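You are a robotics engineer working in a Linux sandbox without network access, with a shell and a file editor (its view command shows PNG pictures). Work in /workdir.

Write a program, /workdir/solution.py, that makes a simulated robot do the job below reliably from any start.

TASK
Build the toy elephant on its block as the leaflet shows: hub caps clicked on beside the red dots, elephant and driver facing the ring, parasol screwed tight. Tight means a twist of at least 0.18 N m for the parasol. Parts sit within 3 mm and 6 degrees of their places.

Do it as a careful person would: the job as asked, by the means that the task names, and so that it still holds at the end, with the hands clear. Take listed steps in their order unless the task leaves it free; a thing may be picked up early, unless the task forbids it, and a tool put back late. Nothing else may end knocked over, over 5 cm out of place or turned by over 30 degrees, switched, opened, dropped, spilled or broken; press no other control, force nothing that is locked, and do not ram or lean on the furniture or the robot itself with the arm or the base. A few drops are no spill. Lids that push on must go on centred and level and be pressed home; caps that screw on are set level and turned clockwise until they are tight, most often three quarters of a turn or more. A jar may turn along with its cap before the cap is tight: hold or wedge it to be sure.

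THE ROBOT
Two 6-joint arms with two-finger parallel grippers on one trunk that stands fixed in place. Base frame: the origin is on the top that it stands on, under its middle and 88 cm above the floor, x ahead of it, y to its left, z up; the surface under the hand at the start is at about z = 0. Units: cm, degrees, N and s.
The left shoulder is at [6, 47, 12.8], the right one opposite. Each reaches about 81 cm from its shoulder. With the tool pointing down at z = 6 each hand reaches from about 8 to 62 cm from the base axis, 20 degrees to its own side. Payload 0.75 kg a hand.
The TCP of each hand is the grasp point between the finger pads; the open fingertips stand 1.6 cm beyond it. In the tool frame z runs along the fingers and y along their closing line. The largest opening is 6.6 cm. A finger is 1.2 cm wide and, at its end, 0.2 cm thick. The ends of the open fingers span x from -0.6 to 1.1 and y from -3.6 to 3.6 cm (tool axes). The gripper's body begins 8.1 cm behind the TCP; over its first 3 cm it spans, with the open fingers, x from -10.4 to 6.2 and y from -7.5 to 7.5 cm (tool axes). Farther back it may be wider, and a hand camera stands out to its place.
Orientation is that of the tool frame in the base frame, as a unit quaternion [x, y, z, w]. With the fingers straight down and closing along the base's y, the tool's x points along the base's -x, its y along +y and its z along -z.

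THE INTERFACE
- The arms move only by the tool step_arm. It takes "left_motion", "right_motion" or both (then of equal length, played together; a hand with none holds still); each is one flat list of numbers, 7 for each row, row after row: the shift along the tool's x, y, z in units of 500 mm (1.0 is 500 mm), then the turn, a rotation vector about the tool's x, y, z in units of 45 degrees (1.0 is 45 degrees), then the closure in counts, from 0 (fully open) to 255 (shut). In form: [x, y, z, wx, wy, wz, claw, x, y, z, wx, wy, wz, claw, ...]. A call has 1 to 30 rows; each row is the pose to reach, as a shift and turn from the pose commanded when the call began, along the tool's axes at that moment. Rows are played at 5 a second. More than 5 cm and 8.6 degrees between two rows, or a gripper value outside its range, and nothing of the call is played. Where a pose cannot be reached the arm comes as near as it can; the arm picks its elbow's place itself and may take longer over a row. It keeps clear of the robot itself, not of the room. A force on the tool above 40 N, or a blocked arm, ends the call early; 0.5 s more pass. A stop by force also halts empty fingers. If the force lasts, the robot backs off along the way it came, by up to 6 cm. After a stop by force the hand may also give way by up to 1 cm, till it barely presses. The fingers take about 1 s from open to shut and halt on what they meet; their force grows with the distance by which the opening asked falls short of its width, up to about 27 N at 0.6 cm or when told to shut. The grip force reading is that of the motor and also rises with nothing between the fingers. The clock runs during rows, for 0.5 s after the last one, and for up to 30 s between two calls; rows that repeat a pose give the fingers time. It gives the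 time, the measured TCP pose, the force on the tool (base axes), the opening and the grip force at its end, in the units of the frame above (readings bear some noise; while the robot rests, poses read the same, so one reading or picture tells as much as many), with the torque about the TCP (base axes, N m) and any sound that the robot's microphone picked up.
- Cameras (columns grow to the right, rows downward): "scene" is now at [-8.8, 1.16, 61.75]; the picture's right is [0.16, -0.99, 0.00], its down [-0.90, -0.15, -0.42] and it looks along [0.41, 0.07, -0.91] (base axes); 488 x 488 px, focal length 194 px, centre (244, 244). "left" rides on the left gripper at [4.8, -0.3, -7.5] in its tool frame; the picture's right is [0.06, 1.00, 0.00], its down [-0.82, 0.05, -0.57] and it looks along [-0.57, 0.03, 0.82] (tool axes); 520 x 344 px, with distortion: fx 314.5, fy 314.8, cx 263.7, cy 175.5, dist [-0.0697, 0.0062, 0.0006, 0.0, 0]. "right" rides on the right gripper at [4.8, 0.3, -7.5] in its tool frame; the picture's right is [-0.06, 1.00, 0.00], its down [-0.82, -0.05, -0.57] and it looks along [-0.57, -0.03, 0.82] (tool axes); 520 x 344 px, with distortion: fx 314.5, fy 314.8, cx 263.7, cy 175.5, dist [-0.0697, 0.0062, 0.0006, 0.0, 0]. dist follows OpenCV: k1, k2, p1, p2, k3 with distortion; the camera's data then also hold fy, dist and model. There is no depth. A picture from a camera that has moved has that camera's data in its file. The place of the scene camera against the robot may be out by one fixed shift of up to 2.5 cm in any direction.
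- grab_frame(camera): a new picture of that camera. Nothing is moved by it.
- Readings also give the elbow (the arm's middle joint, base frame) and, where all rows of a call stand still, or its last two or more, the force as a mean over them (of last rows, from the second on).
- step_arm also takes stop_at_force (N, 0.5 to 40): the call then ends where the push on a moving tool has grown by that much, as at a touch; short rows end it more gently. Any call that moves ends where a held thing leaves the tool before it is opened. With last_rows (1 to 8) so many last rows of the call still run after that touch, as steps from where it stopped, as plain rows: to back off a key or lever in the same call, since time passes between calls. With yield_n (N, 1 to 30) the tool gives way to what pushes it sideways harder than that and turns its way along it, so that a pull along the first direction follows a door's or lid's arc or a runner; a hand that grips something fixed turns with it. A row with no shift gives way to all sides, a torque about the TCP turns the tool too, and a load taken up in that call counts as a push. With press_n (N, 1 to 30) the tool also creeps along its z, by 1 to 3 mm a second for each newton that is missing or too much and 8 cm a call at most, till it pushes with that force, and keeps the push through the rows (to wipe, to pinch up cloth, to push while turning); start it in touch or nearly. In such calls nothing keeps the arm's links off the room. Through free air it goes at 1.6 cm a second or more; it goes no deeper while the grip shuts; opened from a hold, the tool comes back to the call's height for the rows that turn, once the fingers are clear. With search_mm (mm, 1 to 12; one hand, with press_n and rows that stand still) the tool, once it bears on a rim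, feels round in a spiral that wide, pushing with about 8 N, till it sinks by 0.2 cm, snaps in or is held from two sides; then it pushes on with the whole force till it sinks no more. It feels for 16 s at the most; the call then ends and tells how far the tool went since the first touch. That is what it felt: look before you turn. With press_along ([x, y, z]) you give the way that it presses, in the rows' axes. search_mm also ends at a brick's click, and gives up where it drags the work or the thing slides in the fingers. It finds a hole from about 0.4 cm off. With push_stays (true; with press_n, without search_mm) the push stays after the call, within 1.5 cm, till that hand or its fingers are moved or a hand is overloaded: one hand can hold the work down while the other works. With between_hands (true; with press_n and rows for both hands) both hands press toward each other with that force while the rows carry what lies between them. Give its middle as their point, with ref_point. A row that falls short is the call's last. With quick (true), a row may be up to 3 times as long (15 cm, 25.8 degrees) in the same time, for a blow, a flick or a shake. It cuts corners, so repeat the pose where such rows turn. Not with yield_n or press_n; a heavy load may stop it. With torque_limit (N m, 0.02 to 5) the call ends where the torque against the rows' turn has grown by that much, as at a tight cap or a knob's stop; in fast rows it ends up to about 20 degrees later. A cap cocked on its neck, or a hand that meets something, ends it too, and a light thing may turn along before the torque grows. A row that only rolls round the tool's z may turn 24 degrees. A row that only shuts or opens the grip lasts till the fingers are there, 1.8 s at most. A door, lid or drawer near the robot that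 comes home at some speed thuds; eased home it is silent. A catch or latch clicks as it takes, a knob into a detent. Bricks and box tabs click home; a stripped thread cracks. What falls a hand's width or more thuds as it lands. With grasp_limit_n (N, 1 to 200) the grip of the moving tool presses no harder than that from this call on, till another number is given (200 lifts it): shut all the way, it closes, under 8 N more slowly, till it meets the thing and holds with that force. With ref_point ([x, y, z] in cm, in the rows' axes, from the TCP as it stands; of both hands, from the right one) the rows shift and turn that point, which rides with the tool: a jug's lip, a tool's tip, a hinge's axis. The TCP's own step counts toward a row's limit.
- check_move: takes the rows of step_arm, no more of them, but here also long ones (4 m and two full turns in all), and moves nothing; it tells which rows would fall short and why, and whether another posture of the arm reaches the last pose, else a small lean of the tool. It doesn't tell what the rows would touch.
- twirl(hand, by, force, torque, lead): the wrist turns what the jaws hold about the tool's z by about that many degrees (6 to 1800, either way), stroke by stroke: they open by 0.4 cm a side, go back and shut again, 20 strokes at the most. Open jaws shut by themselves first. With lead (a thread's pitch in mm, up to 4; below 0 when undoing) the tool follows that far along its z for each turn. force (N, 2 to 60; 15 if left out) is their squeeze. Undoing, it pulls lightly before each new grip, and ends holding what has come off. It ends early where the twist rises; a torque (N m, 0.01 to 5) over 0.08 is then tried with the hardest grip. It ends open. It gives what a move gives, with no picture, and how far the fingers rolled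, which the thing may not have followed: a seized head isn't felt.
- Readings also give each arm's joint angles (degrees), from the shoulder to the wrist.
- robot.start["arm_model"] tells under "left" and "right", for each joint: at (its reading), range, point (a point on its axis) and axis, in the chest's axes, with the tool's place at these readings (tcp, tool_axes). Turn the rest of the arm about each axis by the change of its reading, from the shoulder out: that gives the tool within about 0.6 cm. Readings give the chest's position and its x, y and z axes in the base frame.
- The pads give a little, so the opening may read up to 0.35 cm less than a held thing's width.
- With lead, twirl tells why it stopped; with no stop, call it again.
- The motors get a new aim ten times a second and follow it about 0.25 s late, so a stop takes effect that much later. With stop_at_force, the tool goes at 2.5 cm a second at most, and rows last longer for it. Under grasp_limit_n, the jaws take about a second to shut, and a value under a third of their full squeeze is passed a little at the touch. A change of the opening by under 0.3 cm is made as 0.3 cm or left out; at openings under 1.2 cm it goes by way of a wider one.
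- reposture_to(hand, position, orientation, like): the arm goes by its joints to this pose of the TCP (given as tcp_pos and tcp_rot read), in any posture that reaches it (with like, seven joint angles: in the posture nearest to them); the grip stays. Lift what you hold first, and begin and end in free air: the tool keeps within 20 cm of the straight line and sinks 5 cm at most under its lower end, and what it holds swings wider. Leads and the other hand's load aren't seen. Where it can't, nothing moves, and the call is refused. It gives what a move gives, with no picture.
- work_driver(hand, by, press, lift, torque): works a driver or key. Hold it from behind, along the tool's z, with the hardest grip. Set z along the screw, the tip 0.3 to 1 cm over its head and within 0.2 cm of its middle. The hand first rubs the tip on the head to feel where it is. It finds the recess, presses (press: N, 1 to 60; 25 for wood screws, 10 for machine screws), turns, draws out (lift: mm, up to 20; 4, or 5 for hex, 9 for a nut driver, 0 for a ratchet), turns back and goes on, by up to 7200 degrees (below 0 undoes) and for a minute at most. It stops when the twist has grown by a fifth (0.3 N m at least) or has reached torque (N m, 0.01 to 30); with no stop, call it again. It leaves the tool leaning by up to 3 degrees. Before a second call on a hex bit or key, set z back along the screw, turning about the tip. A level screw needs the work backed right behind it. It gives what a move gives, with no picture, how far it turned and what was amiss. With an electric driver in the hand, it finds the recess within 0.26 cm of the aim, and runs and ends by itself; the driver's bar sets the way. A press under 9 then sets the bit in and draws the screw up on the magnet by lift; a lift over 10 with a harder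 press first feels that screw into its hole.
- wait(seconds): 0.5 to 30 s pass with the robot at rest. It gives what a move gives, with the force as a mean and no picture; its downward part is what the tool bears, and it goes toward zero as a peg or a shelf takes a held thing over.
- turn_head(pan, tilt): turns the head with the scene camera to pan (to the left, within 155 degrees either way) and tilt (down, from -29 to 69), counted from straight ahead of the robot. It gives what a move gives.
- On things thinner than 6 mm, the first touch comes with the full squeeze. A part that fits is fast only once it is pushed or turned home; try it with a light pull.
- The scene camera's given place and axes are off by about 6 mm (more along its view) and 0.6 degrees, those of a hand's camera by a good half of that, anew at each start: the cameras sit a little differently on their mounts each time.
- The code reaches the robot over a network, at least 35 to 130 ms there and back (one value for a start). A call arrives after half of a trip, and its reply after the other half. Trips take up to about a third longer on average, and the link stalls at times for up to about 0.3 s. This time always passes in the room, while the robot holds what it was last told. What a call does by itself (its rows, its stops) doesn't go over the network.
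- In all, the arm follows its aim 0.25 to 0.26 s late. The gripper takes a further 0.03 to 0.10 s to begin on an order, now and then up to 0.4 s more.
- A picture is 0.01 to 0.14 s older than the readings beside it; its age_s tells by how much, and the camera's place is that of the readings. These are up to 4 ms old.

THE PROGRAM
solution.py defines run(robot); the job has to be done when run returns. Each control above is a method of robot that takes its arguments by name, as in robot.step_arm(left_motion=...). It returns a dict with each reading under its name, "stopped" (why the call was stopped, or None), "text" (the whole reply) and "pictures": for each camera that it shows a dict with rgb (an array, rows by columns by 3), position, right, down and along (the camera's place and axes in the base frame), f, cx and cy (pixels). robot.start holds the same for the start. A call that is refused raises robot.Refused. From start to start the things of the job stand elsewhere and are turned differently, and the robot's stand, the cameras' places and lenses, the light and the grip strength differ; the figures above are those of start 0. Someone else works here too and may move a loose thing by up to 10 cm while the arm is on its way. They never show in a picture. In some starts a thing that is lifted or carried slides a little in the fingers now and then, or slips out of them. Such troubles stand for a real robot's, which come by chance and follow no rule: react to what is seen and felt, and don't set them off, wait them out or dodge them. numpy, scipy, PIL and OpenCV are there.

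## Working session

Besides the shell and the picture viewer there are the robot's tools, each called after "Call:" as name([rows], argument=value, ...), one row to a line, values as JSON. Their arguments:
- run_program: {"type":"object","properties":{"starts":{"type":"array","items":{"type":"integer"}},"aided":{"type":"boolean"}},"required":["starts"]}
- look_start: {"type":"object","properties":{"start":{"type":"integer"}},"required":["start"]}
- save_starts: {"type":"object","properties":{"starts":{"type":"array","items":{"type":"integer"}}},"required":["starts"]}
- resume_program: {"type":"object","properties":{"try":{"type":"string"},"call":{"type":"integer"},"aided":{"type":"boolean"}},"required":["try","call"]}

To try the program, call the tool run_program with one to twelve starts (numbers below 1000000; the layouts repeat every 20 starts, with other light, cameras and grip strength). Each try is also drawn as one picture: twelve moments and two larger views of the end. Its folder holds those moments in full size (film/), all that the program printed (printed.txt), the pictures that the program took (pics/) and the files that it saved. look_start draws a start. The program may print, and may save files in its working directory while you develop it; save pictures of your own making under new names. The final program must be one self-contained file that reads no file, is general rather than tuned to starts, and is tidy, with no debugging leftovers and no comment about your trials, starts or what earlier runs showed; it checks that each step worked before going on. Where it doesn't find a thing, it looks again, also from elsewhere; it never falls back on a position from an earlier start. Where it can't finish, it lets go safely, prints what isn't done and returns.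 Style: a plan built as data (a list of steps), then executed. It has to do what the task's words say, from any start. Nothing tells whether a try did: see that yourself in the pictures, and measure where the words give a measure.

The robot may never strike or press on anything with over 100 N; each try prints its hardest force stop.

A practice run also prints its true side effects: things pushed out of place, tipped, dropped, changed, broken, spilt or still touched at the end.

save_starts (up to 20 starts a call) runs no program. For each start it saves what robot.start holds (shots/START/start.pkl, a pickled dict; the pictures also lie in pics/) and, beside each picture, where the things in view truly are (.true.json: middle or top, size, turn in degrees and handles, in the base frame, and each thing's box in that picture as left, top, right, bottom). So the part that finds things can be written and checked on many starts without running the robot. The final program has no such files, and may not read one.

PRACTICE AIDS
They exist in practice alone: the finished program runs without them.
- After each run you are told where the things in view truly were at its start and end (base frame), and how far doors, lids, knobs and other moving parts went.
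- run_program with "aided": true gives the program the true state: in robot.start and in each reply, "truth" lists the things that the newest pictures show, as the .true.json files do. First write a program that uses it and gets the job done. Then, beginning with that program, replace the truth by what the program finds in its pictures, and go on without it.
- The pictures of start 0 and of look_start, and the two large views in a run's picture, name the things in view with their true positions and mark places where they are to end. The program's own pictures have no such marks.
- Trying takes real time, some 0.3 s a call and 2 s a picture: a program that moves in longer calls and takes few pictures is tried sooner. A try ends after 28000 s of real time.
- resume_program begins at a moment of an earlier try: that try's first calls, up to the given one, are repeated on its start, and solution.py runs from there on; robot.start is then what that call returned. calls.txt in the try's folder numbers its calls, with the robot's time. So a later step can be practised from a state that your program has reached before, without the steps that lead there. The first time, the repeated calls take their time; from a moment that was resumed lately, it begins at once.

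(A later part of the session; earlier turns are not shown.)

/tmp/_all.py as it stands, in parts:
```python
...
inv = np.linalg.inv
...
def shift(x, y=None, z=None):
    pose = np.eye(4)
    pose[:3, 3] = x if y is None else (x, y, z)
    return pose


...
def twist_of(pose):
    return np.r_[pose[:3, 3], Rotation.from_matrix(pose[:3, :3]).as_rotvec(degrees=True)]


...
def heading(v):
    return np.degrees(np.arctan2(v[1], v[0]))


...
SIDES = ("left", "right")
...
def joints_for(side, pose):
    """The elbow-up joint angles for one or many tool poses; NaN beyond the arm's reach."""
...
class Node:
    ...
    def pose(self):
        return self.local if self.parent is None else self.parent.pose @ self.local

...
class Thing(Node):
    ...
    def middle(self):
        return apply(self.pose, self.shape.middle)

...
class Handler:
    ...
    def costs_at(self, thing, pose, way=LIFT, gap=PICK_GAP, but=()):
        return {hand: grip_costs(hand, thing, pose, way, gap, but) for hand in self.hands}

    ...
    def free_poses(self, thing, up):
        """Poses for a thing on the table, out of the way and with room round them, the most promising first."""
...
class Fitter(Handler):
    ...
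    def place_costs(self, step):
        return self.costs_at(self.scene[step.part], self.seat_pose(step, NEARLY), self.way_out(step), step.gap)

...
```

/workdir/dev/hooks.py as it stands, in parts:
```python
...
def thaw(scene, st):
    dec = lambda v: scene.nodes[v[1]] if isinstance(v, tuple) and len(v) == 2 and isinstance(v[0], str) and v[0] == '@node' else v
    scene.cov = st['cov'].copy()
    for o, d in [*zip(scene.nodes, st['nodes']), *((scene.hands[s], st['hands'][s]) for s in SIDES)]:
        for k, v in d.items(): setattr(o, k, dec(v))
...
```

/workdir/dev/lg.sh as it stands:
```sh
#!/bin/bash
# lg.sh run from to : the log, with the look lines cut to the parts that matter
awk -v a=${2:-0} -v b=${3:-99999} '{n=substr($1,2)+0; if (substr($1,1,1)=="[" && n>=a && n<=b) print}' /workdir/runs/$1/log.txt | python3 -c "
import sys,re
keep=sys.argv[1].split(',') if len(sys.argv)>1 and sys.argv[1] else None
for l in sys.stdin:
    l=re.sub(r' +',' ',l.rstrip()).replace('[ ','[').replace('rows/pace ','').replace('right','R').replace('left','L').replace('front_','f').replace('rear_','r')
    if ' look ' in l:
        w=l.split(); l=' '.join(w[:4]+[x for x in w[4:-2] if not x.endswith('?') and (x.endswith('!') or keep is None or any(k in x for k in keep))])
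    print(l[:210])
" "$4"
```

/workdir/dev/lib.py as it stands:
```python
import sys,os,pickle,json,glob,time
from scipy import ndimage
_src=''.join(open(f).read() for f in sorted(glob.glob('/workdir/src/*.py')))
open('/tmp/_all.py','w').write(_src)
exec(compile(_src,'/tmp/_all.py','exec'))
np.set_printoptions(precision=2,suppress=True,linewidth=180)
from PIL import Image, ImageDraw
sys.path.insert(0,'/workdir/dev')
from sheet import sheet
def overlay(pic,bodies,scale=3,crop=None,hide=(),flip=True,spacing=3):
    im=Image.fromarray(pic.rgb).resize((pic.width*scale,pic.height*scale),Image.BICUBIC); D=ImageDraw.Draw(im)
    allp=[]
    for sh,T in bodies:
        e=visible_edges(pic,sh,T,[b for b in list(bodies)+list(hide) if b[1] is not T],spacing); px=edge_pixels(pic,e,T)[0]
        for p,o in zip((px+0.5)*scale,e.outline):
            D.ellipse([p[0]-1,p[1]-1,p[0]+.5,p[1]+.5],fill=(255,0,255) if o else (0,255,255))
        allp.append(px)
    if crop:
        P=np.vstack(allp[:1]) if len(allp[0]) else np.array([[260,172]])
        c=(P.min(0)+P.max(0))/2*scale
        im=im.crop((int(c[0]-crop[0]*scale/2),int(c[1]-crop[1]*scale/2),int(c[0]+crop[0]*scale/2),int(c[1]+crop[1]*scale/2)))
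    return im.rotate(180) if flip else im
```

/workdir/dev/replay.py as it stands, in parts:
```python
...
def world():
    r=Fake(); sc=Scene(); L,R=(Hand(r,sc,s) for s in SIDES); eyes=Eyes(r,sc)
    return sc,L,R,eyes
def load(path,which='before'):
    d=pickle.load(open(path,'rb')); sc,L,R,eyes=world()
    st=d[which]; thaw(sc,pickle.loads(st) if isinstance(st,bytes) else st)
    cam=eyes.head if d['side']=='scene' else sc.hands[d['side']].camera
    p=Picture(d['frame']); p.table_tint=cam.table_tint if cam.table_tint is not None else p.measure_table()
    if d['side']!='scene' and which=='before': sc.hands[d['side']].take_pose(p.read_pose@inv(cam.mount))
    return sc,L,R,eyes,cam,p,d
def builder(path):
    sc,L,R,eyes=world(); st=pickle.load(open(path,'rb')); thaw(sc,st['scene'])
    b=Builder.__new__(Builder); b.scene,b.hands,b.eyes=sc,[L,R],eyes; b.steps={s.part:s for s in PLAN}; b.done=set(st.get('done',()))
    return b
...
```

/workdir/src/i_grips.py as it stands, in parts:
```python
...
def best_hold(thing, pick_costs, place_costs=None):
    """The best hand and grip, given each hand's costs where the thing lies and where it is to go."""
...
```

```bash
cd /workdir; cat > /tmp/t.py <<'E'
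exec(open('/workdir/dev/replay.py').read())
for s in sorted(map(int,os.listdir('shots'))):
    st=pickle.load(open(f'shots/{s}/start.pkl','rb'))
    o=[]
    for side in SIDES:
        p=shift(st[side+'_tcp_pos']); p[:3,:3]=Rotation.from_quat(st[side+'_tcp_rot']).as_matrix()
        o+= [np.round(st[side+'_tcp_pos']), np.round(np.delete(st[side+'_joint angles'],2)), joints_for(side,p)[1:3].round()]
    print(s,*o)
E
python3 /tmp/t.py
```

```text
0 [34. 24. 26.] [39.  2. 82.  0. 97. 39.] [ 2. 82.] [29. -4. 26.] [ 62.  32.  37.   0. 111.  62.] [32. 37.]
1 [37. 43. 29.] [  8.  -8.  88.  -0. 101.   8.] [-8. 88.] [ 30. -47.  33.] [  0. -19.  91.  -0. 109.   0.] [-19.  91.]
2 [28. 22. 33.] [ 49.  -1.  72.   0. 110.  49.] [-1. 72.] [ 34. -10.  26.] [ 53.  24.  51.   0. 106.  53.] [24. 51.]
3 [35. 23. 26.] [39.  3. 81.  0. 97. 39.] [ 3. 81.] [29. -4. 26.] [ 62.  31.  39.   0. 111.  62.] [31. 39.]
4 [31. 17. 26.] [50.  6. 77.  0. 98. 50.] [ 6. 77.] [ 32. -15.  26.] [51. 11. 70.  0. 99. 51.] [11. 71.]
5 [33. 14. 26.] [ 51.  14.  66.   0. 101.  51.] [14. 66.] [ 27. -10.  29.] [ 60.  17.  55.   0. 109.  60.] [17. 55.]
6 [31. 16. 26.] [50.  8. 74.  0. 98. 50.] [ 8. 74.] [ 27. -10.  30.] [ 60.  18.  53.   0. 110.  60.] [18. 53.]
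7 [40. 44. 26.] [ 5. -2. 87.  0. 96.  5.] [-2. 87.] [ 30. -47.  33.] [  0. -19.  91.   0. 109.   0.] [-19.  91.]
8 [30. 18. 26.] [50.  4. 80.  0. 97. 50.] [ 4. 80.] [34. -8. 26.] [ 54.  29.  42.   0. 109.  54.] [29. 42.]
9 [32. 15. 28.] [ 51.  12.  64.   0. 105.  50.] [12. 64.] [34. -9. 26.] [ 54.  28.  45.   0. 108.  53.] [28. 45.]
10 [34. 25. 26.] [39. -1. 85.  0. 96. 38.] [-1. 85.] [35. -5. 24.] [ 55.  46.  15.   0. 122.  55.] [45. 16.]
11 [33. 14. 26.] [ 51.  14.  66.   0. 101.  51.] [14. 66.] [ 33. -14.  26.] [ 51.  15.  65.  -0. 101.  51.] [15. 65.]
12 [32. 15. 26.] [51. 11. 71.  0. 99. 50.] [11. 71.] [ 27. -12.  30.] [ 60.  13.  59.   0. 108.  60.] [13. 59.]
13 [31. 28. 26.] [37. -7. 92.  0. 95. 37.] [-7. 92.] [ 30. -47.  33.] [ -0. -19.  91.   0. 109.   0.] [-19.  91.]
14 [34. 12. 26.] [ 52.  20.  57.   0. 104.  52.] [20. 57.] [ 33. -12.  26.] [ 52.  19.  59.   0. 103.  52.] [19. 58.]
15 [34. 24. 26.] [39.  1. 84.  0. 96. 39.] [ 1. 84.] [34. -9. 26.] [ 53.  26.  47.   0. 107.  53.] [26. 47.]
16 [37. 26. 26.] [34.  3. 80.  0. 97. 33.] [ 3. 80.] [35. -8. 26.] [ 54.  30.  40.   0. 110.  54.] [31. 40.]
17 [31. 16. 29.] [ 50.   9.  67.   0. 104.  50.] [ 9. 67.] [ 32. -15.  26.] [ 51.  12.  69.   0. 100.  51.] [12. 69.]
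18 [34. 33. 26.] [28. -8. 94. -0. 95. 27.] [-8. 94.] [ 30. -47.  33.] [  0. -19.  91.  -0. 109.  -0.] [-19.  91.]
19 [38. 35. 28.] [ 21.  -3.  83.   0. 100.  20.] [-3. 83.] [29. -3. 26.] [ 62.  35.  32.   0. 114.  62.] [35. 32.]
20 [27. 23. 33.] [ 49.  -3.  74.   0. 110.  49.] [-3. 74.] [29. -4. 29.] [ 62.  41.  14.   0. 126.  62.] [41. 15.]
24 [33. 14. 26.] [ 51.  14.  66.   0. 101.  51.] [14. 66.] [ 34. -12.  26.] [ 52.  20.  57.   0. 103.  52.] [20. 57.]
27 [35. 31. 26.] [29. -4. 89.  0. 96. 29.] [-4. 89.] [29. -1. 24.] [ 63.  49.   9.   0. 125.  63.] [47. 13.]
32 [32. 16. 26.] [50.  9. 73.  0. 99. 50.] [ 9. 73.] [ 31. -17.  26.] [50.  6. 77.  0. 98. 50.] [ 6. 77.]
33 [36. 26. 26.] [34.  3. 81.  0. 97. 34.] [ 3. 81.] [29. -2. 25.] [ 63.  41.  22.   0. 118.  63.] [41. 22.]
38 [32. 28. 33.] [ 37.  -4.  76.  -0. 109.  37.] [-4. 75.] [ 30. -47.  33.] [  0. -19.  91.  -0. 109.  -0.] [-19.  91.]
39 [33. 26. 26.] [38. -3. 88. -0. 96. 38.] [-3. 88.] [35. -8. 26.] [ 54.  31.  39.   0. 110.  54.] [31. 39.]
42 [35. 28. 26.] [33. -1. 86.  0. 96. 33.] [-1. 86.] [29. -4. 26.] [ 62.  31.  39.   0. 111.  62.] [32. 38.]
43 [34. 25. 26.] [39. -0. 85. -0. 96. 39.] [-0. 85.] [35. -7. 26.] [ 54.  35.  33.   0. 113.  54.] [35. 33.]
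44 [31. 18. 26.] [50.  5. 78.  0. 98. 50.] [ 5. 78.] [ 32. -14.  28.] [ 51.  14.  62.   0. 105.  51.] [14. 62.]
48 [33. 25. 26.] [38. -2. 86.  0. 96. 38.] [-2. 87.] [29. -4. 26.] [ 62.  30.  41.   0. 110.  62.] [30. 41.]
52 [28.  9. 29.] [ 60.  20.  51.   0. 110.  60.] [20. 51.] [ 32. -16.  26.] [50. 10. 72.  0. 99. 50.] [10. 72.]
53 [29. 21. 29.] [ 49.  -1.  80.   0. 102.  49.] [-1. 79.] [ 30. -47.  33.] [ -0. -19.  91.   0. 109.   0.] [-19.  91.]
54 [31. 17. 26.] [50.  7. 76.  0. 98. 50.] [ 7. 76.] [ 34. -10.  26.] [ 53.  24.  52.   0. 106.  53.] [24. 52.]
55 [30. 19. 30.] [ 49.   3.  72.   0. 105.  49.] [ 3. 72.] [28. -7. 29.] [ 61.  24.  44.   0. 112.  61.] [24. 44.]
56 [31. 17. 26.] [50.  7. 76.  0. 98. 50.] [ 7. 76.] [ 34. -11.  26.] [ 52.  21.  55.   0. 104.  52.] [21. 55.]
58 [30. 30. 30.] [ 36. -11.  88.  -0. 103.  36.] [-11.  88.] [ 30. -47.  33.] [  0. -19.  91.  -0. 109.  -0.] [-19.  91.]
59 [28. 21. 32.] [ 49.  -0.  72.   0. 109.  49.] [-0. 72.] [35. -8. 26.] [ 54.  32.  38.   0. 111.  54.] [32. 38.]
60 [31. 28. 28.] [ 37.  -8.  89.   0. 100.  37.] [-8. 89.] [29. -2. 26.] [ 63.  39.  24.   0. 117.  63.] [39. 24.]
61 [35. 31. 26.] [29. -5. 90.  0. 95. 29.] [-5. 90.] [ 30. -47.  33.] [  0. -19.  91.  -0. 109.   0.] [-19.  91.]
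```

```bash
cd /workdir; ls runs/034_start28/states; grep -n "STATE" runs/034_start28/log.txt; sed -n '/def builder/,$p' dev/replay.py; cat > /tmp/t.py <<'E'
exec(open('/workdir/dev/replay.py').read())
b=builder('/workdir/runs/034_start28/states/2.pkl'); sc=b.scene
for t in sc.things.values(): print(t.name, t.middle.round(1), round(heading(t.pose[:3,0])))
e=sc['elephant']; st=b.steps['elephant']
pc=b.costs_at(e,e.pose); pl=b.place_costs(st)
for h in b.hands: print(h.side, pc[h].T.round(1), pl[h].T.round(1))
for k,ps in enumerate(islice(b.free_poses(e,Z),14)):
    print(ps[0][:2,3].round(1),len(ps),[ (round(best_hold(e,pc,c).cost,1), round(best_hold(e,c,pl).cost,1)) for p in ps for c in [b.costs_at(e,p)]])
E
python3 /tmp/t.py | sed 's/np.float64//g'
```

```text
0.pkl
1.pkl
2.pkl
3.pkl
4.pkl
5.pkl
6.pkl
7.pkl
1:[2 2] STATE 0
84:[57 121] STATE 1
178:[124 274] STATE 2
222:[142 330] STATE 3
257:[155 377] STATE 4
287:[167 423] STATE 5
317:[179 468] STATE 6
347:[190 510] STATE 7
def builder(path):
    sc,L,R,eyes=world(); st=pickle.load(open(path,'rb')); thaw(sc,st['scene'])
    b=Builder.__new__(Builder); b.scene,b.hands,b.eyes=sc,[L,R],eyes; b.steps={s.part:s for s in PLAN}; b.done=set(st.get('done',()))
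    return b
def why(h,j,opening,but):
    m,r=h.balls(np.atleast_2d(j),opening,None); out={'table':m[0,:,2]-r}
    out['mast']=room_among([(shape_of(mast_solids),np.eye(4))],m,r,3)[0]
    for t in h.scene.things.values():
        if t.found and t not in but: out[t.name]=room_among([(t.shape,t.pose)],m,r,3)[0]
    n=min(out,key=lambda k:out[k].min()); k=out[n].argmin()
    return '%s %.2f ball %s r%.1f'%(n,out[n][k],apply(inv(h.pose_at(j)),m[0,k]).round(1),r[k])
leaflet [58.8  8.4 13.3] 2
block [28.   0.2  2.7] -6
rest [13.7 16.5  1.6] -85
rack [ 24.2 -10.7   1.2] 125
elephant [12.2 -2.7  5.1] 60
saddle [23.1 38.7  1.7] 109
holder [ 41.2 -20.6   1. ] 1
parasol [ 26.2 -29.5   2.4] -121
seat [41.  31.3  1. ] 2
driver [ 45.4 -12.1   2. ] -168
cart [27.2  0.2  4.6] -5
front axle [23.6  0.1  4.4] -9
front wheel [25.2 -6.4  3. ] 72
front cap [ 28.8 -11.5   3. ] -128
rear axle [32.5 -0.6  4.3] -174
rear wheel [ 19.7 -10.4   3. ] 94
rear cap [ 23.3 -15.4   2.9] -98
left [[inf inf inf inf inf inf inf 0.4 0.  0.  0.  0.  inf 0.  0.  0.  0.  0.  0.5 inf inf inf inf inf inf inf]] [[inf inf inf 0.4 0.  0.  0.  0.2 4.1 inf inf inf inf inf inf inf inf 2.9 0.1 0.  0.  0.  0.4 inf inf inf]]
right [[inf inf inf inf inf inf inf inf inf inf inf inf inf inf inf inf inf inf inf inf inf inf inf inf inf inf]] [[inf inf inf inf 0.1 0.  0.  0.3 2.  inf inf inf inf inf inf inf inf 1.4 0.1 0.  0.  0.2 inf inf inf inf]]
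[10.8  5. ] 4 [((inf), (2.6)), ((inf), (1.2)), ((inf), (4.9)), ((1.5), (2.0))]
[  8.3 -18. ] 12 [((inf), (2.3)), ((2.5), (3.7)), ((3.8), (inf)), ((inf), (inf)), ((inf), (inf)), ((inf), (inf)), ((inf), (inf)), ((inf), (inf)), ((inf), (inf)), ((inf), (inf)), ((inf), (6.6)), ((inf), (3.1))]
[11.  -4.8] 6 [((1.0), (3.5)), ((2.0), (inf)), ((inf), (inf)), ((inf), (inf)), ((inf), (inf)), ((inf), (inf))]
[43.2  2. ] 3 [((1.1), (0.9)), ((0.8), (0.5)), ((inf), (0.5))]
[ 11.3 -24. ] 12 [((inf), (1.6)), ((inf), (1.1)), ((2.5), (3.8)), ((inf), (inf)), ((inf), (3.9)), ((inf), (2.9)), ((inf), (2.1)), ((inf), (1.7)), ((inf), (inf)), ((inf), (inf)), ((inf), (3.3)), ((inf), (2.4))]
[ 10.8 -13. ] 6 [((inf), (1.1)), ((inf), (0.9)), ((inf), (0.9)), ((inf), (2.4)), ((inf), (2.7)), ((inf), (0.8))]
[ 15.  -18.7] 8 [((3.5), (0.1)), ((inf), (0.2)), ((inf), (0.5)), ((inf), (0.7)), ((inf), (0.5)), ((inf), (0.6)), ((inf), (0.6)), ((inf), (0.4))]
[32.3 27. ] 12 [((0.8), (0.0)), ((0.8), (0.0)), ((0.8), (0.0)), ((1.1), (0.1)), ((1.5), (0.1)), ((1.6), (0.1)), ((1.3), (0.1)), ((0.9), (0.0)), ((0.8), (0.0)), ((0.8), (0.0)), ((0.8), (0.0)), ((0.8), (0.0))]
[43.8 -4. ] 1 [((1.2), (0.7))]
[45.   8.3] 3 [((0.8), (0.0)), ((0.8), (0.0)), ((inf), (0.5))]
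[ 31.  -19.2] 1 [((inf), (0.0))]
[42.  14.3] 2 [((0.8), (0.0)), ((0.8), (0.0))]
[ 41.3 -36. ] 12 [((inf), (0.0)), ((inf), (0.0)), ((inf), (0.0)), ((inf), (0.0)), ((inf), (0.0)), ((inf), (0.0)), ((inf), (0.0)), ((inf), (0.0)), ((inf), (0.0)), ((inf), (0.0)), ((inf), (0.0)), ((inf), (0.0))]
[26.3 21. ] 1 [((0.8), (0.0))]
```

```bash
cd /workdir; cat > /tmp/t.py <<'E'
exec(open('/workdir/dev/replay.py').read())
run=sys.argv[1]
sc,L,R,eyes=world()
fs=sorted(glob.glob(f'/workdir/runs/{run}/looks/*.pkl'),key=lambda f:(int(os.path.basename(f).split('.')[0].split('_')[0]),os.path.getmtime(f)))
last=None
for f in fs:
    d=pickle.load(open(f,'rb')); thaw(sc,d['after'])
    v=np.r_[sc['block'].pose[:3,3],heading(sc['block'].pose[:3,0]),L.linkage.offsets,R.linkage.offsets]
    if last is None or abs(v-last).max()>float(sys.argv[2]):
        print(os.path.basename(f)[:-4],d['side'][0],v[:4].round(1),'L',v[4:10].round(1),'R',v[10:].round(1),'head',twist_of(eyes.head.local@inv(eyes.head.mount)).round(1)); last=v
E
python3 /tmp/t.py 034_start28 0.4
```

```text
6_leaflet s [0. 0. 0. 0.] L [0. 0. 0. 0. 0. 0.] R [0. 0. 0. 0. 0. 0.] head [ 0.1  0.1 -0.3  0.1 -0.   0. ]
6_block s [33.1  5.2  5.6  0.1] L [0. 0. 0. 0. 0. 0.] R [0. 0. 0. 0. 0. 0.] head [ 0.1  0.1 -0.3  0.1 -0.   0. ]
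8 r [33.1  3.4  5.6 -0. ] L [0. 0. 0. 0. 0. 0.] R [ 0.8  0.3 -0.4 -1.3 -0.   0.3] head [-0.1 -1.6 -0.3  0.1 -0.  -0.2]
10 r [33.   3.1  5.6  0.1] L [0. 0. 0. 0. 0. 0.] R [ 0.2  0.1 -0.2 -1.3 -0.  -0.3] head [-0.2 -1.9 -0.3  0.1  0.  -0.1]
13 l [32.2  3.6  5.6  0.8] L [-3.7  1.3 -0.4 -1.7 -2.7  6.7] R [ 1.1  0.1 -0.2 -1.2 -0.1 -0.3] head [-0.9 -1.7 -0.2  0.   0.   0.5]
13_block l [28.6 -0.4  5.6 -7.6] L [-4.6  1.4 -1.7 -1.1 -0.   4.4] R [ 1.6  0.1 -0.2 -1.1 -0.1 -0.1] head [-1.2 -1.6 -0.3  0.   0.   0.8]
14 l [28.7 -0.4  5.6 -7.5] L [-4.5  1.8 -2.3 -1.2  0.4  4.5] R [ 1.5  0.2 -0.2 -1.2 -0.2 -0.1] head [-1.  -1.6 -0.3  0.   0.   0.8]
16_rest l [28.7 -0.4  5.6 -7.6] L [-4.5  2.  -2.8 -0.9  0.7  4.6] R [ 1.5  0.2 -0.2 -1.1 -0.2 -0.1] head [-1.1 -1.6 -0.2  0.   0.   0.8]
22 l [28.6 -0.4  5.6 -7.1] L [-4.8  1.9 -2.7 -0.9  0.8  3.7] R [ 1.5  0.2 -0.3 -1.2 -0.2 -0.3] head [-1.2 -1.9 -0.2 -0.   0.   1.1]
22_saddle l [28.4 -0.3  5.6 -7.1] L [-4.8  1.5 -2.  -0.9  0.5  3.7] R [ 1.7  0.2 -0.2 -1.2 -0.2 -0.2] head [-1.3 -1.7 -0.2 -0.   0.   1.2]
30 l [28.2 -0.2  5.6 -6.4] L [-5.1  1.1 -1.1 -0.9  0.3  2.9] R [ 1.9  0.3 -0.4 -1.1 -0.2 -0.4] head [-1.5 -1.8 -0.2 -0.   0.   1.5]
51 l [28.2 -0.1  5.6 -6. ] L [-5.   1.  -1.  -1.   0.3  2.6] R [ 1.8  0.4 -0.5 -1.1 -0.3 -0.2] head [-1.4 -1.8 -0.2 -0.1  0.   1.6]
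120 l [28.   0.2  5.6 -5.8] L [-5.2  0.6 -0.6 -1.   0.7  2.2] R [ 2.3  0.5 -0.6 -1.2 -0.4  0.1] head [-1.5 -1.6 -0.3 -0.1 -0.   1.8]
```

```bash
cd /workdir; dev/lg.sh 034_start28 0 32 | cut -c1-190
```

```text
[2 2] STATE 0
[3 5] move L 1.0 err [0.08 -0.01 0.01] at [27.78 46.99 30.3 ] F [0.7 -0.3 -1.9] op 6.60
[4 10] move R 1.0 err [-0.05 0.01 0.08] at [27.65 -46.99 30.37] F [1.9 1.1 1.6] op 6.60
[6 11] search scene leaflet True [60.67 8.14 13.25] up [-0. -0. 1.] share 0.82
[6 11] search scene block True [33.14 5.2 2.7 ] up [-0. -0. 1.] share 0.76
[6 11] search scene rest True [16.99 20.17 1.57] up [0. 0. 1.] share 0.71
[6 11] search scene rack True [25.24 -9.77 1.21] up [-0. -0. 1.] share 0.70
[6 11] search scene elephant True [41.48 18.81 4.93] up [-0. 0. 1.] share 0.70
[6 11] search scene saddle True [24.11 42.69 1.72] up [0. -0. 1.] share 0.70
[6 11] search scene holder True [42.02 -19.98 1. ] up [-0. -0. 1.] share 0.81
[6 11] search scene parasol True [26.75 -28.32 2.4 ] up [1. -0. -0.02] share 0.74
[6 11] search scene seat True [42.86 37.63 0.98] up [0. 0. 1.] share 0.73
[6 11] search scene driver True [46.99 -11.49 1.97] up [-0. 0. 1.] share 0.58
[7 23] move R 1.0 err [0.1 0. 0.11] at [30.58 -35.8 13.84] F [4.1 2.3 1.6] op 6.60
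[8 23] look R rack:0.73/476 parasol:0.75/168 holder:0.85/74 block:0.82/30 rwheel:0.69/116 fwheel:0.68/103 rcap:0.63/44 fcap:0.64/46
[8 23] CONFIRM parasol True
[9 27] move R 1.0 err [-0.01 0.01 -0.04] at [42.6 -19.92 11.96] F [3.1 0.8 -0.3] op 6.60
[10 27] look R holder:0.86/123 driver:0.67/115
[10 27] CONFIRM driver True
[11 32] move R 1.0 err [-0.05 0.08 -0.04] at [27.75 -47.26 30.31] F [3.6 0.9 1.5] op 6.60
[12 37] move L 1.0 err [-0.05 0.19 -0.12] at [32.31 12.59 15.18] F [-0.6 1.4 -2.2] op 6.60
[13 37] look L elephant:0.71/47 cart:0.08/450! rack:0.22/459! block:0.08/272! holder:0.21/104! fwheel:0.19/101! rwheel:0.30/131! fcap:0.23/36! rcap:0.66/43
[13 37] search L block True [28.59 -0.38 2.71] up [0. -0. 1.] share 0.71
[14 37] look L cart:0.71/409 rack:0.22/260! block:0.78/145 holder:0.10/92! fwheel:0.19/85! rwheel:0.43/110 fcap:0.03/49! rcap:0.64/44
[14 37] CONFIRM block True
[15 44] move L 1.0 err [0.07 -0.08 0.08] at [25.63 13.58 17.11] F [5.2 -5.5 2.6] op 6.60
[16 44] look L rest:0.42/427 raxle:0.29/181! faxle:0.24/174!
[16 44] search L rest True [15.06 16.24 1.57] up [0. 0. 1.] share 0.62
[17 44] look L rest:0.65/419 raxle:0.59/178 faxle:0.63/153
[17 44] CONFIRM rest True
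[18 49] move L 1.0 err [0.12 -0.08 -0.02] at [48.23 38.62 10.97] F [2.9 0.9 -1.3] op 6.60
[19 49] look L saddle:0.14/172! seat:0.07/195!
[19 49] search L seat True [42.01 32.26 0.98] up [0. 0. 1.] share 0.60
[20 49] look L saddle:0.14/170! seat:0.58/190
[20 49] CONFIRM seat True
[21 54] move L 1.0 err [0.04 -0.01 0.08] at [30.07 43.92 13.06] F [3.3 -0.7 0.1] op 6.60
[22 54] look L rest:0.44/68 saddle:0.22/208! faxle:0.35/43!
[22 54] search L saddle True [23.89 38.85 1.72] up [-0. -0. 1.] share 0.73
[23 54] look L rest:0.46/74 saddle:0.74/251 faxle:0.34/42!
[23 54] CONFIRM saddle True
[25 62] move L 1.0 err [0.06 -0.08 0.07] at [28.27 44.71 30.72] F [5. 0.7 2.6] op 6.60
[26 67] move R 1.0 err [-0.04 0.1 0. ] at [28.49 -18.86 12.04] F [-1.4 -1.6 -3.8] op 6.60
[27 67] look R rack:0.60/628 cart:0.10/359! rest:0.13/98! block:0.08/133! holder:0.82/133 rwheel:0.53/46 fwheel:0.63/165 rcap:0.69/43 fcap:0.63/61
[27 67] CONFIRM front cap True
[27 67] STEP front axle
[27 67] PICK front axle L cost 4.4 lean -100 z [-0.16 -0.18 -0.97]
[28 74] move R 1.0 err [-0.05 0.04 -0.04] at [27.93 -46.74 30.36] F [3.3 0.9 1.3] op 6.60
[29 78] move L 1.0 err [0.06 -0.06 0.21] at [11.81 20.94 8.13] F [-0.1 1.6 -1.5] op 6.60
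[30 78] look L rest:0.71/598 faxle:0.55/374 raxle:0.51/233 rack:0.37/98! block:0.66/39
[31 81] move L 0.3 err [0.01 -0.06 0.11] at [10.66 20.57 6.28] F [-1. -0.6 1. ] op 6.60
[32 81] look L rest:0.76/519 faxle:0.54/428 raxle:0.51/197 rack:0.47/74
```

```bash
cd /workdir; sed -n '/^class Belief/,/^    firmness = block_diag/p' src/e_belief.py; python3 dev/show.py 034_start28 13 - 1.5
```

```text
class Belief:
    """A Kalman filter over a tree of poses: the arms, the cameras and the things."""

    def __init__(self):
        self.nodes, self.cov = [], np.zeros((0, 0))

    def add(self, node, spread=np.zeros((6, 6))):
        node.slot = slice(len(self.cov), len(self.cov) + 6)
        self.nodes.append(node)
        self.cov = block_diag(self.cov, spread)
        return node

    def slopes(self, node):
        """How a node's pose, along its own axes, depends on every unknown."""
        if node is None:
            return np.zeros((6, len(self.cov)))
        slopes = adjoint(inv(node.local)) @ self.slopes(node.parent)
        slopes[:, node.slot] += node.effect()
        return slopes

    def relative(self, base, node):
        """A node's pose in another's frame, how it depends on the unknowns, and its covariance."""
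        pose = node.pose if base is None else inv(base.pose) @ node.pose
        slopes = self.slopes(node) - adjoint(inv(pose)) @ self.slopes(base)
        return pose, slopes, slopes @ self.cov @ slopes.T

    def learn(self, slopes, before, change, after):
        """Takes in that a quantity of covariance `before` was found changed, with covariance `after`."""
        gain = self.cov @ np.linalg.solve(before, slopes).T
        self.cov = self.cov - gain @ (before - after) @ gain.T
        self.cov = (self.cov + self.cov.T) / 2
        for node in self.nodes:
            node.correct(gain[node.slot] @ change)

    def constrain(self, base, node, twists, values, noise):
        """Takes in that some combinations of a node's shift and turn against another have these values."""
        slopes = np.atleast_2d(twists) @ self.relative(base, node)[1]
        noise = np.diag(np.broadcast_to(noise, len(slopes)) ** 2.0)
        self.learn(slopes, slopes @ self.cov @ slopes.T + noise, np.atleast_1d(values), 0 * noise)

    def loosen(self, node, spread):
        self.cov[node.slot, node.slot] += spread

    def fade(self, node, kept, spread):
        """Lets a node drift back toward its parent's pose and its usual covariance."""
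        node.local = nudge(twist_of(node.local) * kept)
        self.cov[node.slot] *= kept
        self.cov[:, node.slot] *= kept
        self.loosen(node, spread * (1 - kept ** 2))

    def reset(self, node, parent, local, spread):
        node.parent, node.local = parent, local
        self.cov[node.slot] = self.cov[:, node.slot] = 0
        self.loosen(node, spread)

    def attach(self, node, parent):
        """From now on the node rides with this parent."""
        local, slopes, _ = self.relative(parent, node)
        change = np.eye(len(self.cov))
        change[node.slot] = slopes
        node.parent, node.local, self.cov = parent, local, change @ self.cov @ change.T


# ---------------------------------------------------------------- fitting a shape to a picture

Fit = namedtuple("Fit", "change spread share support points")


def pixel_slopes(picture, points, pose):
    """How the pixels of a shape's points move with its shift and turn."""
    moves = np.concatenate([np.broadcast_to(np.eye(3), (len(points), 3, 3)),
                            np.radians(np.cross(np.eye(3), points[:, None]))], 1)
    moved = picture.project(apply(pose, points[:, None] + moves * 1e-3))
    return np.swapaxes(moved - picture.project(apply(pose, points))[:, None], 1, 2) / 1e-3


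def viewing_error(shape, pose):
    """The part of a fit's error that more edge points do not average out."""
    ray = inv(pose)[:3, 3] - shape.middle
    spread = spread_of(0.0008 * norm(ray), 0.1 + 0.25 / shape.radius)
    spread[:3, :3] += np.outer(ray, ray) * (0.002 + 0.004 / shape.radius) ** 2
    return spread_about(shape.middle, spread)


def align(picture, shape, pose, spread, others):
    """Fits a shape to the picture's edges, from a pose in the camera's frame with this covariance."""
    change, left = np.zeros(6), spread
    sway = pixel_slopes(picture, shape.middle[None], pose)[0]
    stray = np.sqrt(np.trace(sway @ spread @ sway.T) / 2)
    if stray > 5:
        distance = norm(apply(pose, shape.middle))
        matcher = Matcher(picture, shape, distance, shadow(picture, others, 0, distance - shape.radius))
        slid = matcher.slide(pose, 3.5 * stray)[2]
        moved = np.diff(picture.project(np.array([apply(p, shape.middle) for p in (pose, slid)])), axis=0)[0]
        gain = spread @ sway.T @ inv(sway @ spread @ sway.T + np.eye(2) * (1 + matcher.cell) ** 2)
        change, left = gain @ moved, spread - gain @ sway @ spread
    firmness = block_diag(inv(spread), 1 / 0.3 ** 2)Traceback (most recent call last):
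  File "/workdir/dev/show.py", line 4, in <module>
    scale=int(sys.argv[4]) if len(sys.argv)>4 else 2
          ~~~^^^^^^^^^^^^^
ValueError: invalid literal for int() with base 10: '1.5'
```

View /tmp/a.png

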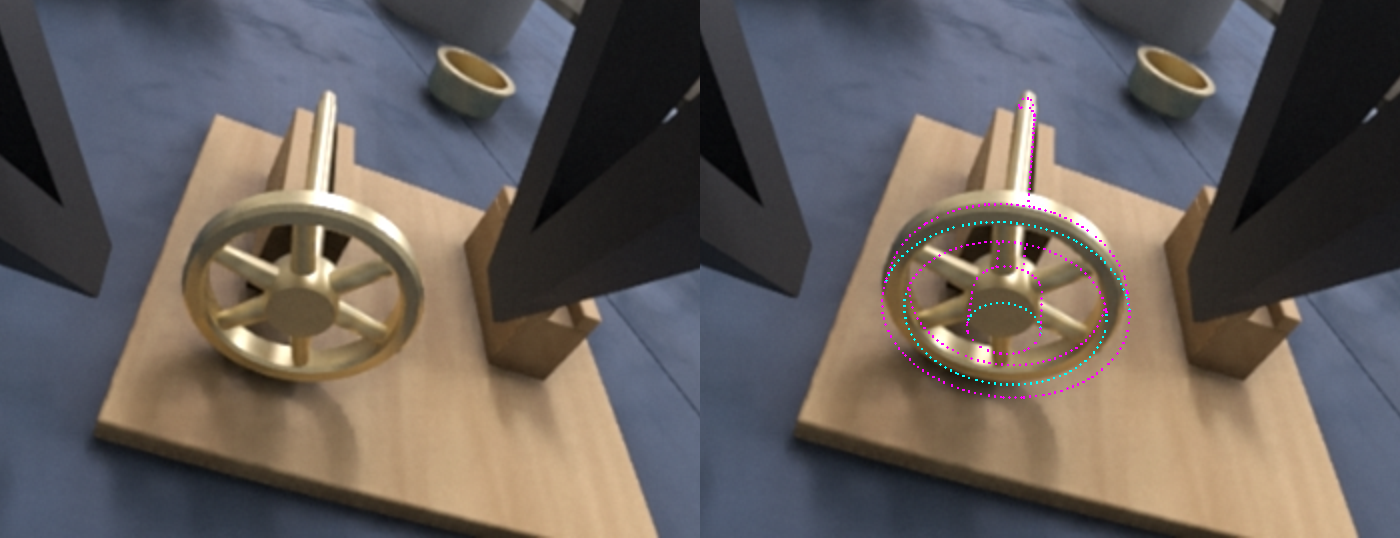

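```bash
cd /workdir; python3 dev/show.py 034_start28 13 - 2; sed -n '1,/def builder/p' dev/replay.py
```

```text
"""offline copies of saved states"""
import sys; sys.path.insert(0,'/workdir/dev')
from lib import *
_h=open('/workdir/dev/hooks.py').read()
exec(_h[_h.index('def freeze'):_h.index('def wrap_method')])
class Fake:
    def __init__(s): s.start=pickle.load(open('/workdir/shots/0/start.pkl','rb'))
def world():
    r=Fake(); sc=Scene(); L,R=(Hand(r,sc,s) for s in SIDES); eyes=Eyes(r,sc)
    return sc,L,R,eyes
def load(path,which='before'):
    d=pickle.load(open(path,'rb')); sc,L,R,eyes=world()
    st=d[which]; thaw(sc,pickle.loads(st) if isinstance(st,bytes) else st)
    cam=eyes.head if d['side']=='scene' else sc.hands[d['side']].camera
    p=Picture(d['frame']); p.table_tint=cam.table_tint if cam.table_tint is not None else p.measure_table()
    if d['side']!='scene' and which=='before': sc.hands[d['side']].take_pose(p.read_pose@inv(cam.mount))
    return sc,L,R,eyes,cam,p,d
def builder(path):
```

View /tmp/a.png

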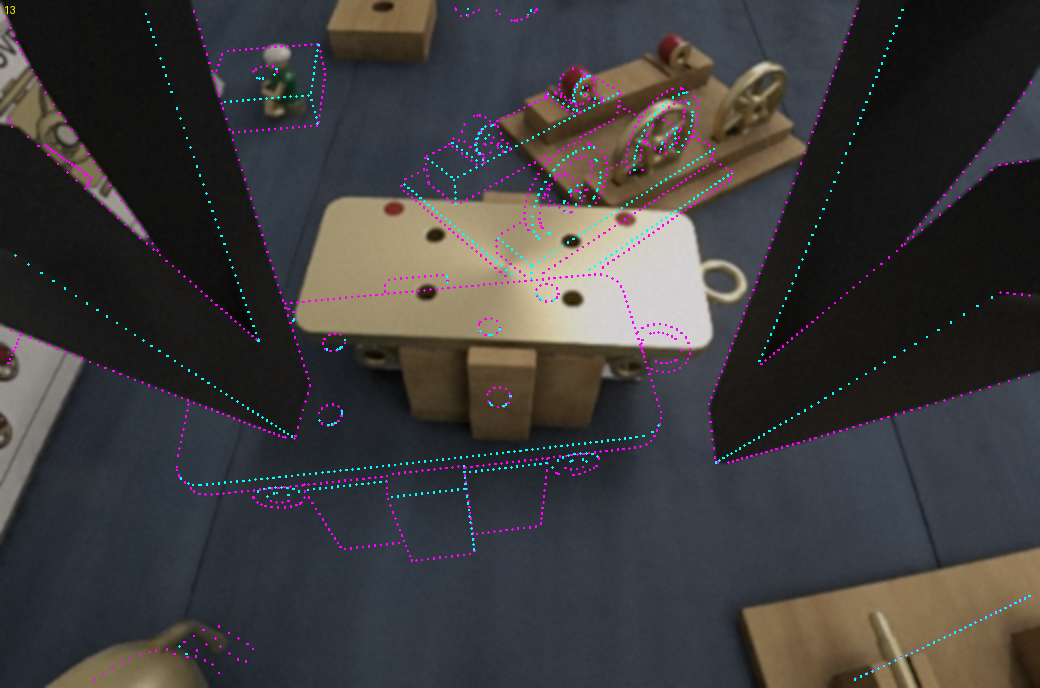

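```bash
cd /workdir; dev/lg.sh 034_start28 124 142 | cut -c1-170 | grep -v move; cat > /tmp/t.py <<'E'
exec(open('/workdir/dev/replay.py').read())
b=builder('/workdir/runs/034_start28/states/3.pkl'); sc=b.scene
for t in sc.things.values(): print(t.name, t.middle.round(1), round(heading(t.pose[:3,0])),end='; ')
e=sc['elephant']; st=b.steps['elephant']
pc=b.costs_at(e,e.pose); pl=b.place_costs(st)
for h in b.hands: print(h.side, pc[h].T.round(1), pl[h].T.round(1))
E
python3 /tmp/t.py | sed 's/np.float64//g'
```

```text
[124 274] look L cart:0.73/280 rack:0.25/163! raxle:0.56/305 block:0.62/194 elephant:0.56/251 faxle:0.57/219 holder:0.13/47! fwheel:0.12/40! parasol:0.02/104! fcap:0.17/5
[124 274] tip L 0.12 aside [0.11 -0.01 0.17] rot [-1.3 0.24 0.77]
[124 274] DONE rear axle [0.12 0.03 1.53]
[124 274] STATE 2
[125 276] grip L 6.60 -> 6.58 0.0
[127 281] headfit rest 0.28/157
[127 281] headfit rack 0.75/132
[127 281] headfit elephant 0.29/120
[127 281] headfit saddle 0.10/61
[127 281] headfit holder 0.80/37
[127 281] headfit parasol 0.74/34
[127 281] headfit seat 0.05/33
[127 281] headfit driver 0.51/21
[129 288] look R rack:0.73/350 parasol:0.70/179 holder:0.81/110 rwheel:0.68/124 fwheel:0.68/123 rcap:0.67/43
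[129 288] tip L 0.12 aside [0.11 -0.01 0.17] rot [-1.3 0.24 0.77]
[129 288] CONFIRM parasol True
[131 292] look R rack:0.56/277 cart:0.06/306! elephant:0.23/430! rest:0.20/220! block:0.03/156! raxle:0.03/25! rwheel:0.40/118 fwheel:0.52/121
[131 292] tip L 0.12 aside [0.11 -0.01 0.17] rot [-1.3 0.24 0.77]
[131 292] search R elephant True [15.98 -0.68 4.93] up [0. 0. 1.] share 0.65
[132 292] look R rack:0.55/268 cart:0.06/305! elephant:0.63/384 rest:0.13/205! block:0.03/158! raxle:0.03/25! rwheel:0.41/118 fwheel:0.51/121
[132 292] tip L 0.12 aside [0.11 -0.01 0.17] rot [-1.3 0.24 0.77]
[132 292] CONFIRM elephant True
[135 306] look L rest:0.66/520 elephant:0.22/228!
[135 306] tip L 0.12 aside [0.11 -0.01 0.17] rot [-1.3 0.24 0.77]
[135 306] CONFIRM rest True
[137 312] look L seat:0.71/195
[137 312] tip L 0.12 aside [0.11 -0.01 0.17] rot [-1.3 0.24 0.77]
[137 312] CONFIRM seat True
[139 319] look L saddle:0.66/254
[139 319] tip L 0.12 aside [0.11 -0.01 0.17] rot [-1.3 0.24 0.77]
[139 319] CONFIRM saddle True
[142 330] look R rack:0.61/627 cart:0.14/339! elephant:0.29/142! block:0.12/136! holder:0.82/137 raxle:0.21/45! faxle:0.14/44! rwheel:0.57/46 fwheel:0.66/161 rcap:0.67/45
[142 330] tip L 0.12 aside [0.11 -0.01 0.17] rot [-1.3 0.24 0.77]
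[142 330] CONFIRM front cap True
[142 330] INSPECT front axle True [0.06 0.05 1.75]
[142 330] INSPECT rear axle True [0.12 0.03 1.52]
[142 330] STEP front wheel
[142 330] STATE 3
leaflet [58.7  8.3 13.3] 2; block [28.   0.1  2.7] -6; rest [13.6 16.5  1.6] -85; rack [ 24.2 -10.8   1.2] 125; elephant [16.  -0.7  4.9] 66; saddle [23.1 38.6  1.7] 109; holder [ 41.2 -20.6   1. ] 1; parasol [ 26.2 -29.5   2.4] -109; seat [41.  31.3  1. ] 1; driver [ 45.3 -12.1   2. ] -168; cart [27.2  0.1  4.6] -5; front axle [23.5  0.   4.4] -9; front wheel [25.1 -6.4  2.9] 57; front cap [ 28.8 -11.5   3. ] -127; rear axle [32.4 -0.7  4.3] -174; rear wheel [ 19.6 -10.5   3. ] 97; rear cap [ 23.3 -15.5   2.9] -99; left [[inf inf inf inf inf inf inf inf inf inf inf inf inf inf inf inf inf inf inf inf inf inf inf inf inf inf]] [[inf inf inf 0.3 0.  0.  0.  0.2 4.9 inf inf inf inf inf inf inf inf 3.3 0.1 0.  0.  0.  0.5 inf inf inf]]
right [[inf inf inf inf inf inf inf inf inf inf inf inf inf inf inf inf inf inf inf inf inf inf inf inf inf inf]] [[inf inf inf inf 0.1 0.  0.  0.2 1.8 inf inf inf inf inf inf inf inf 1.3 0.1 0.  0.  0.2 inf inf inf inf]]
```

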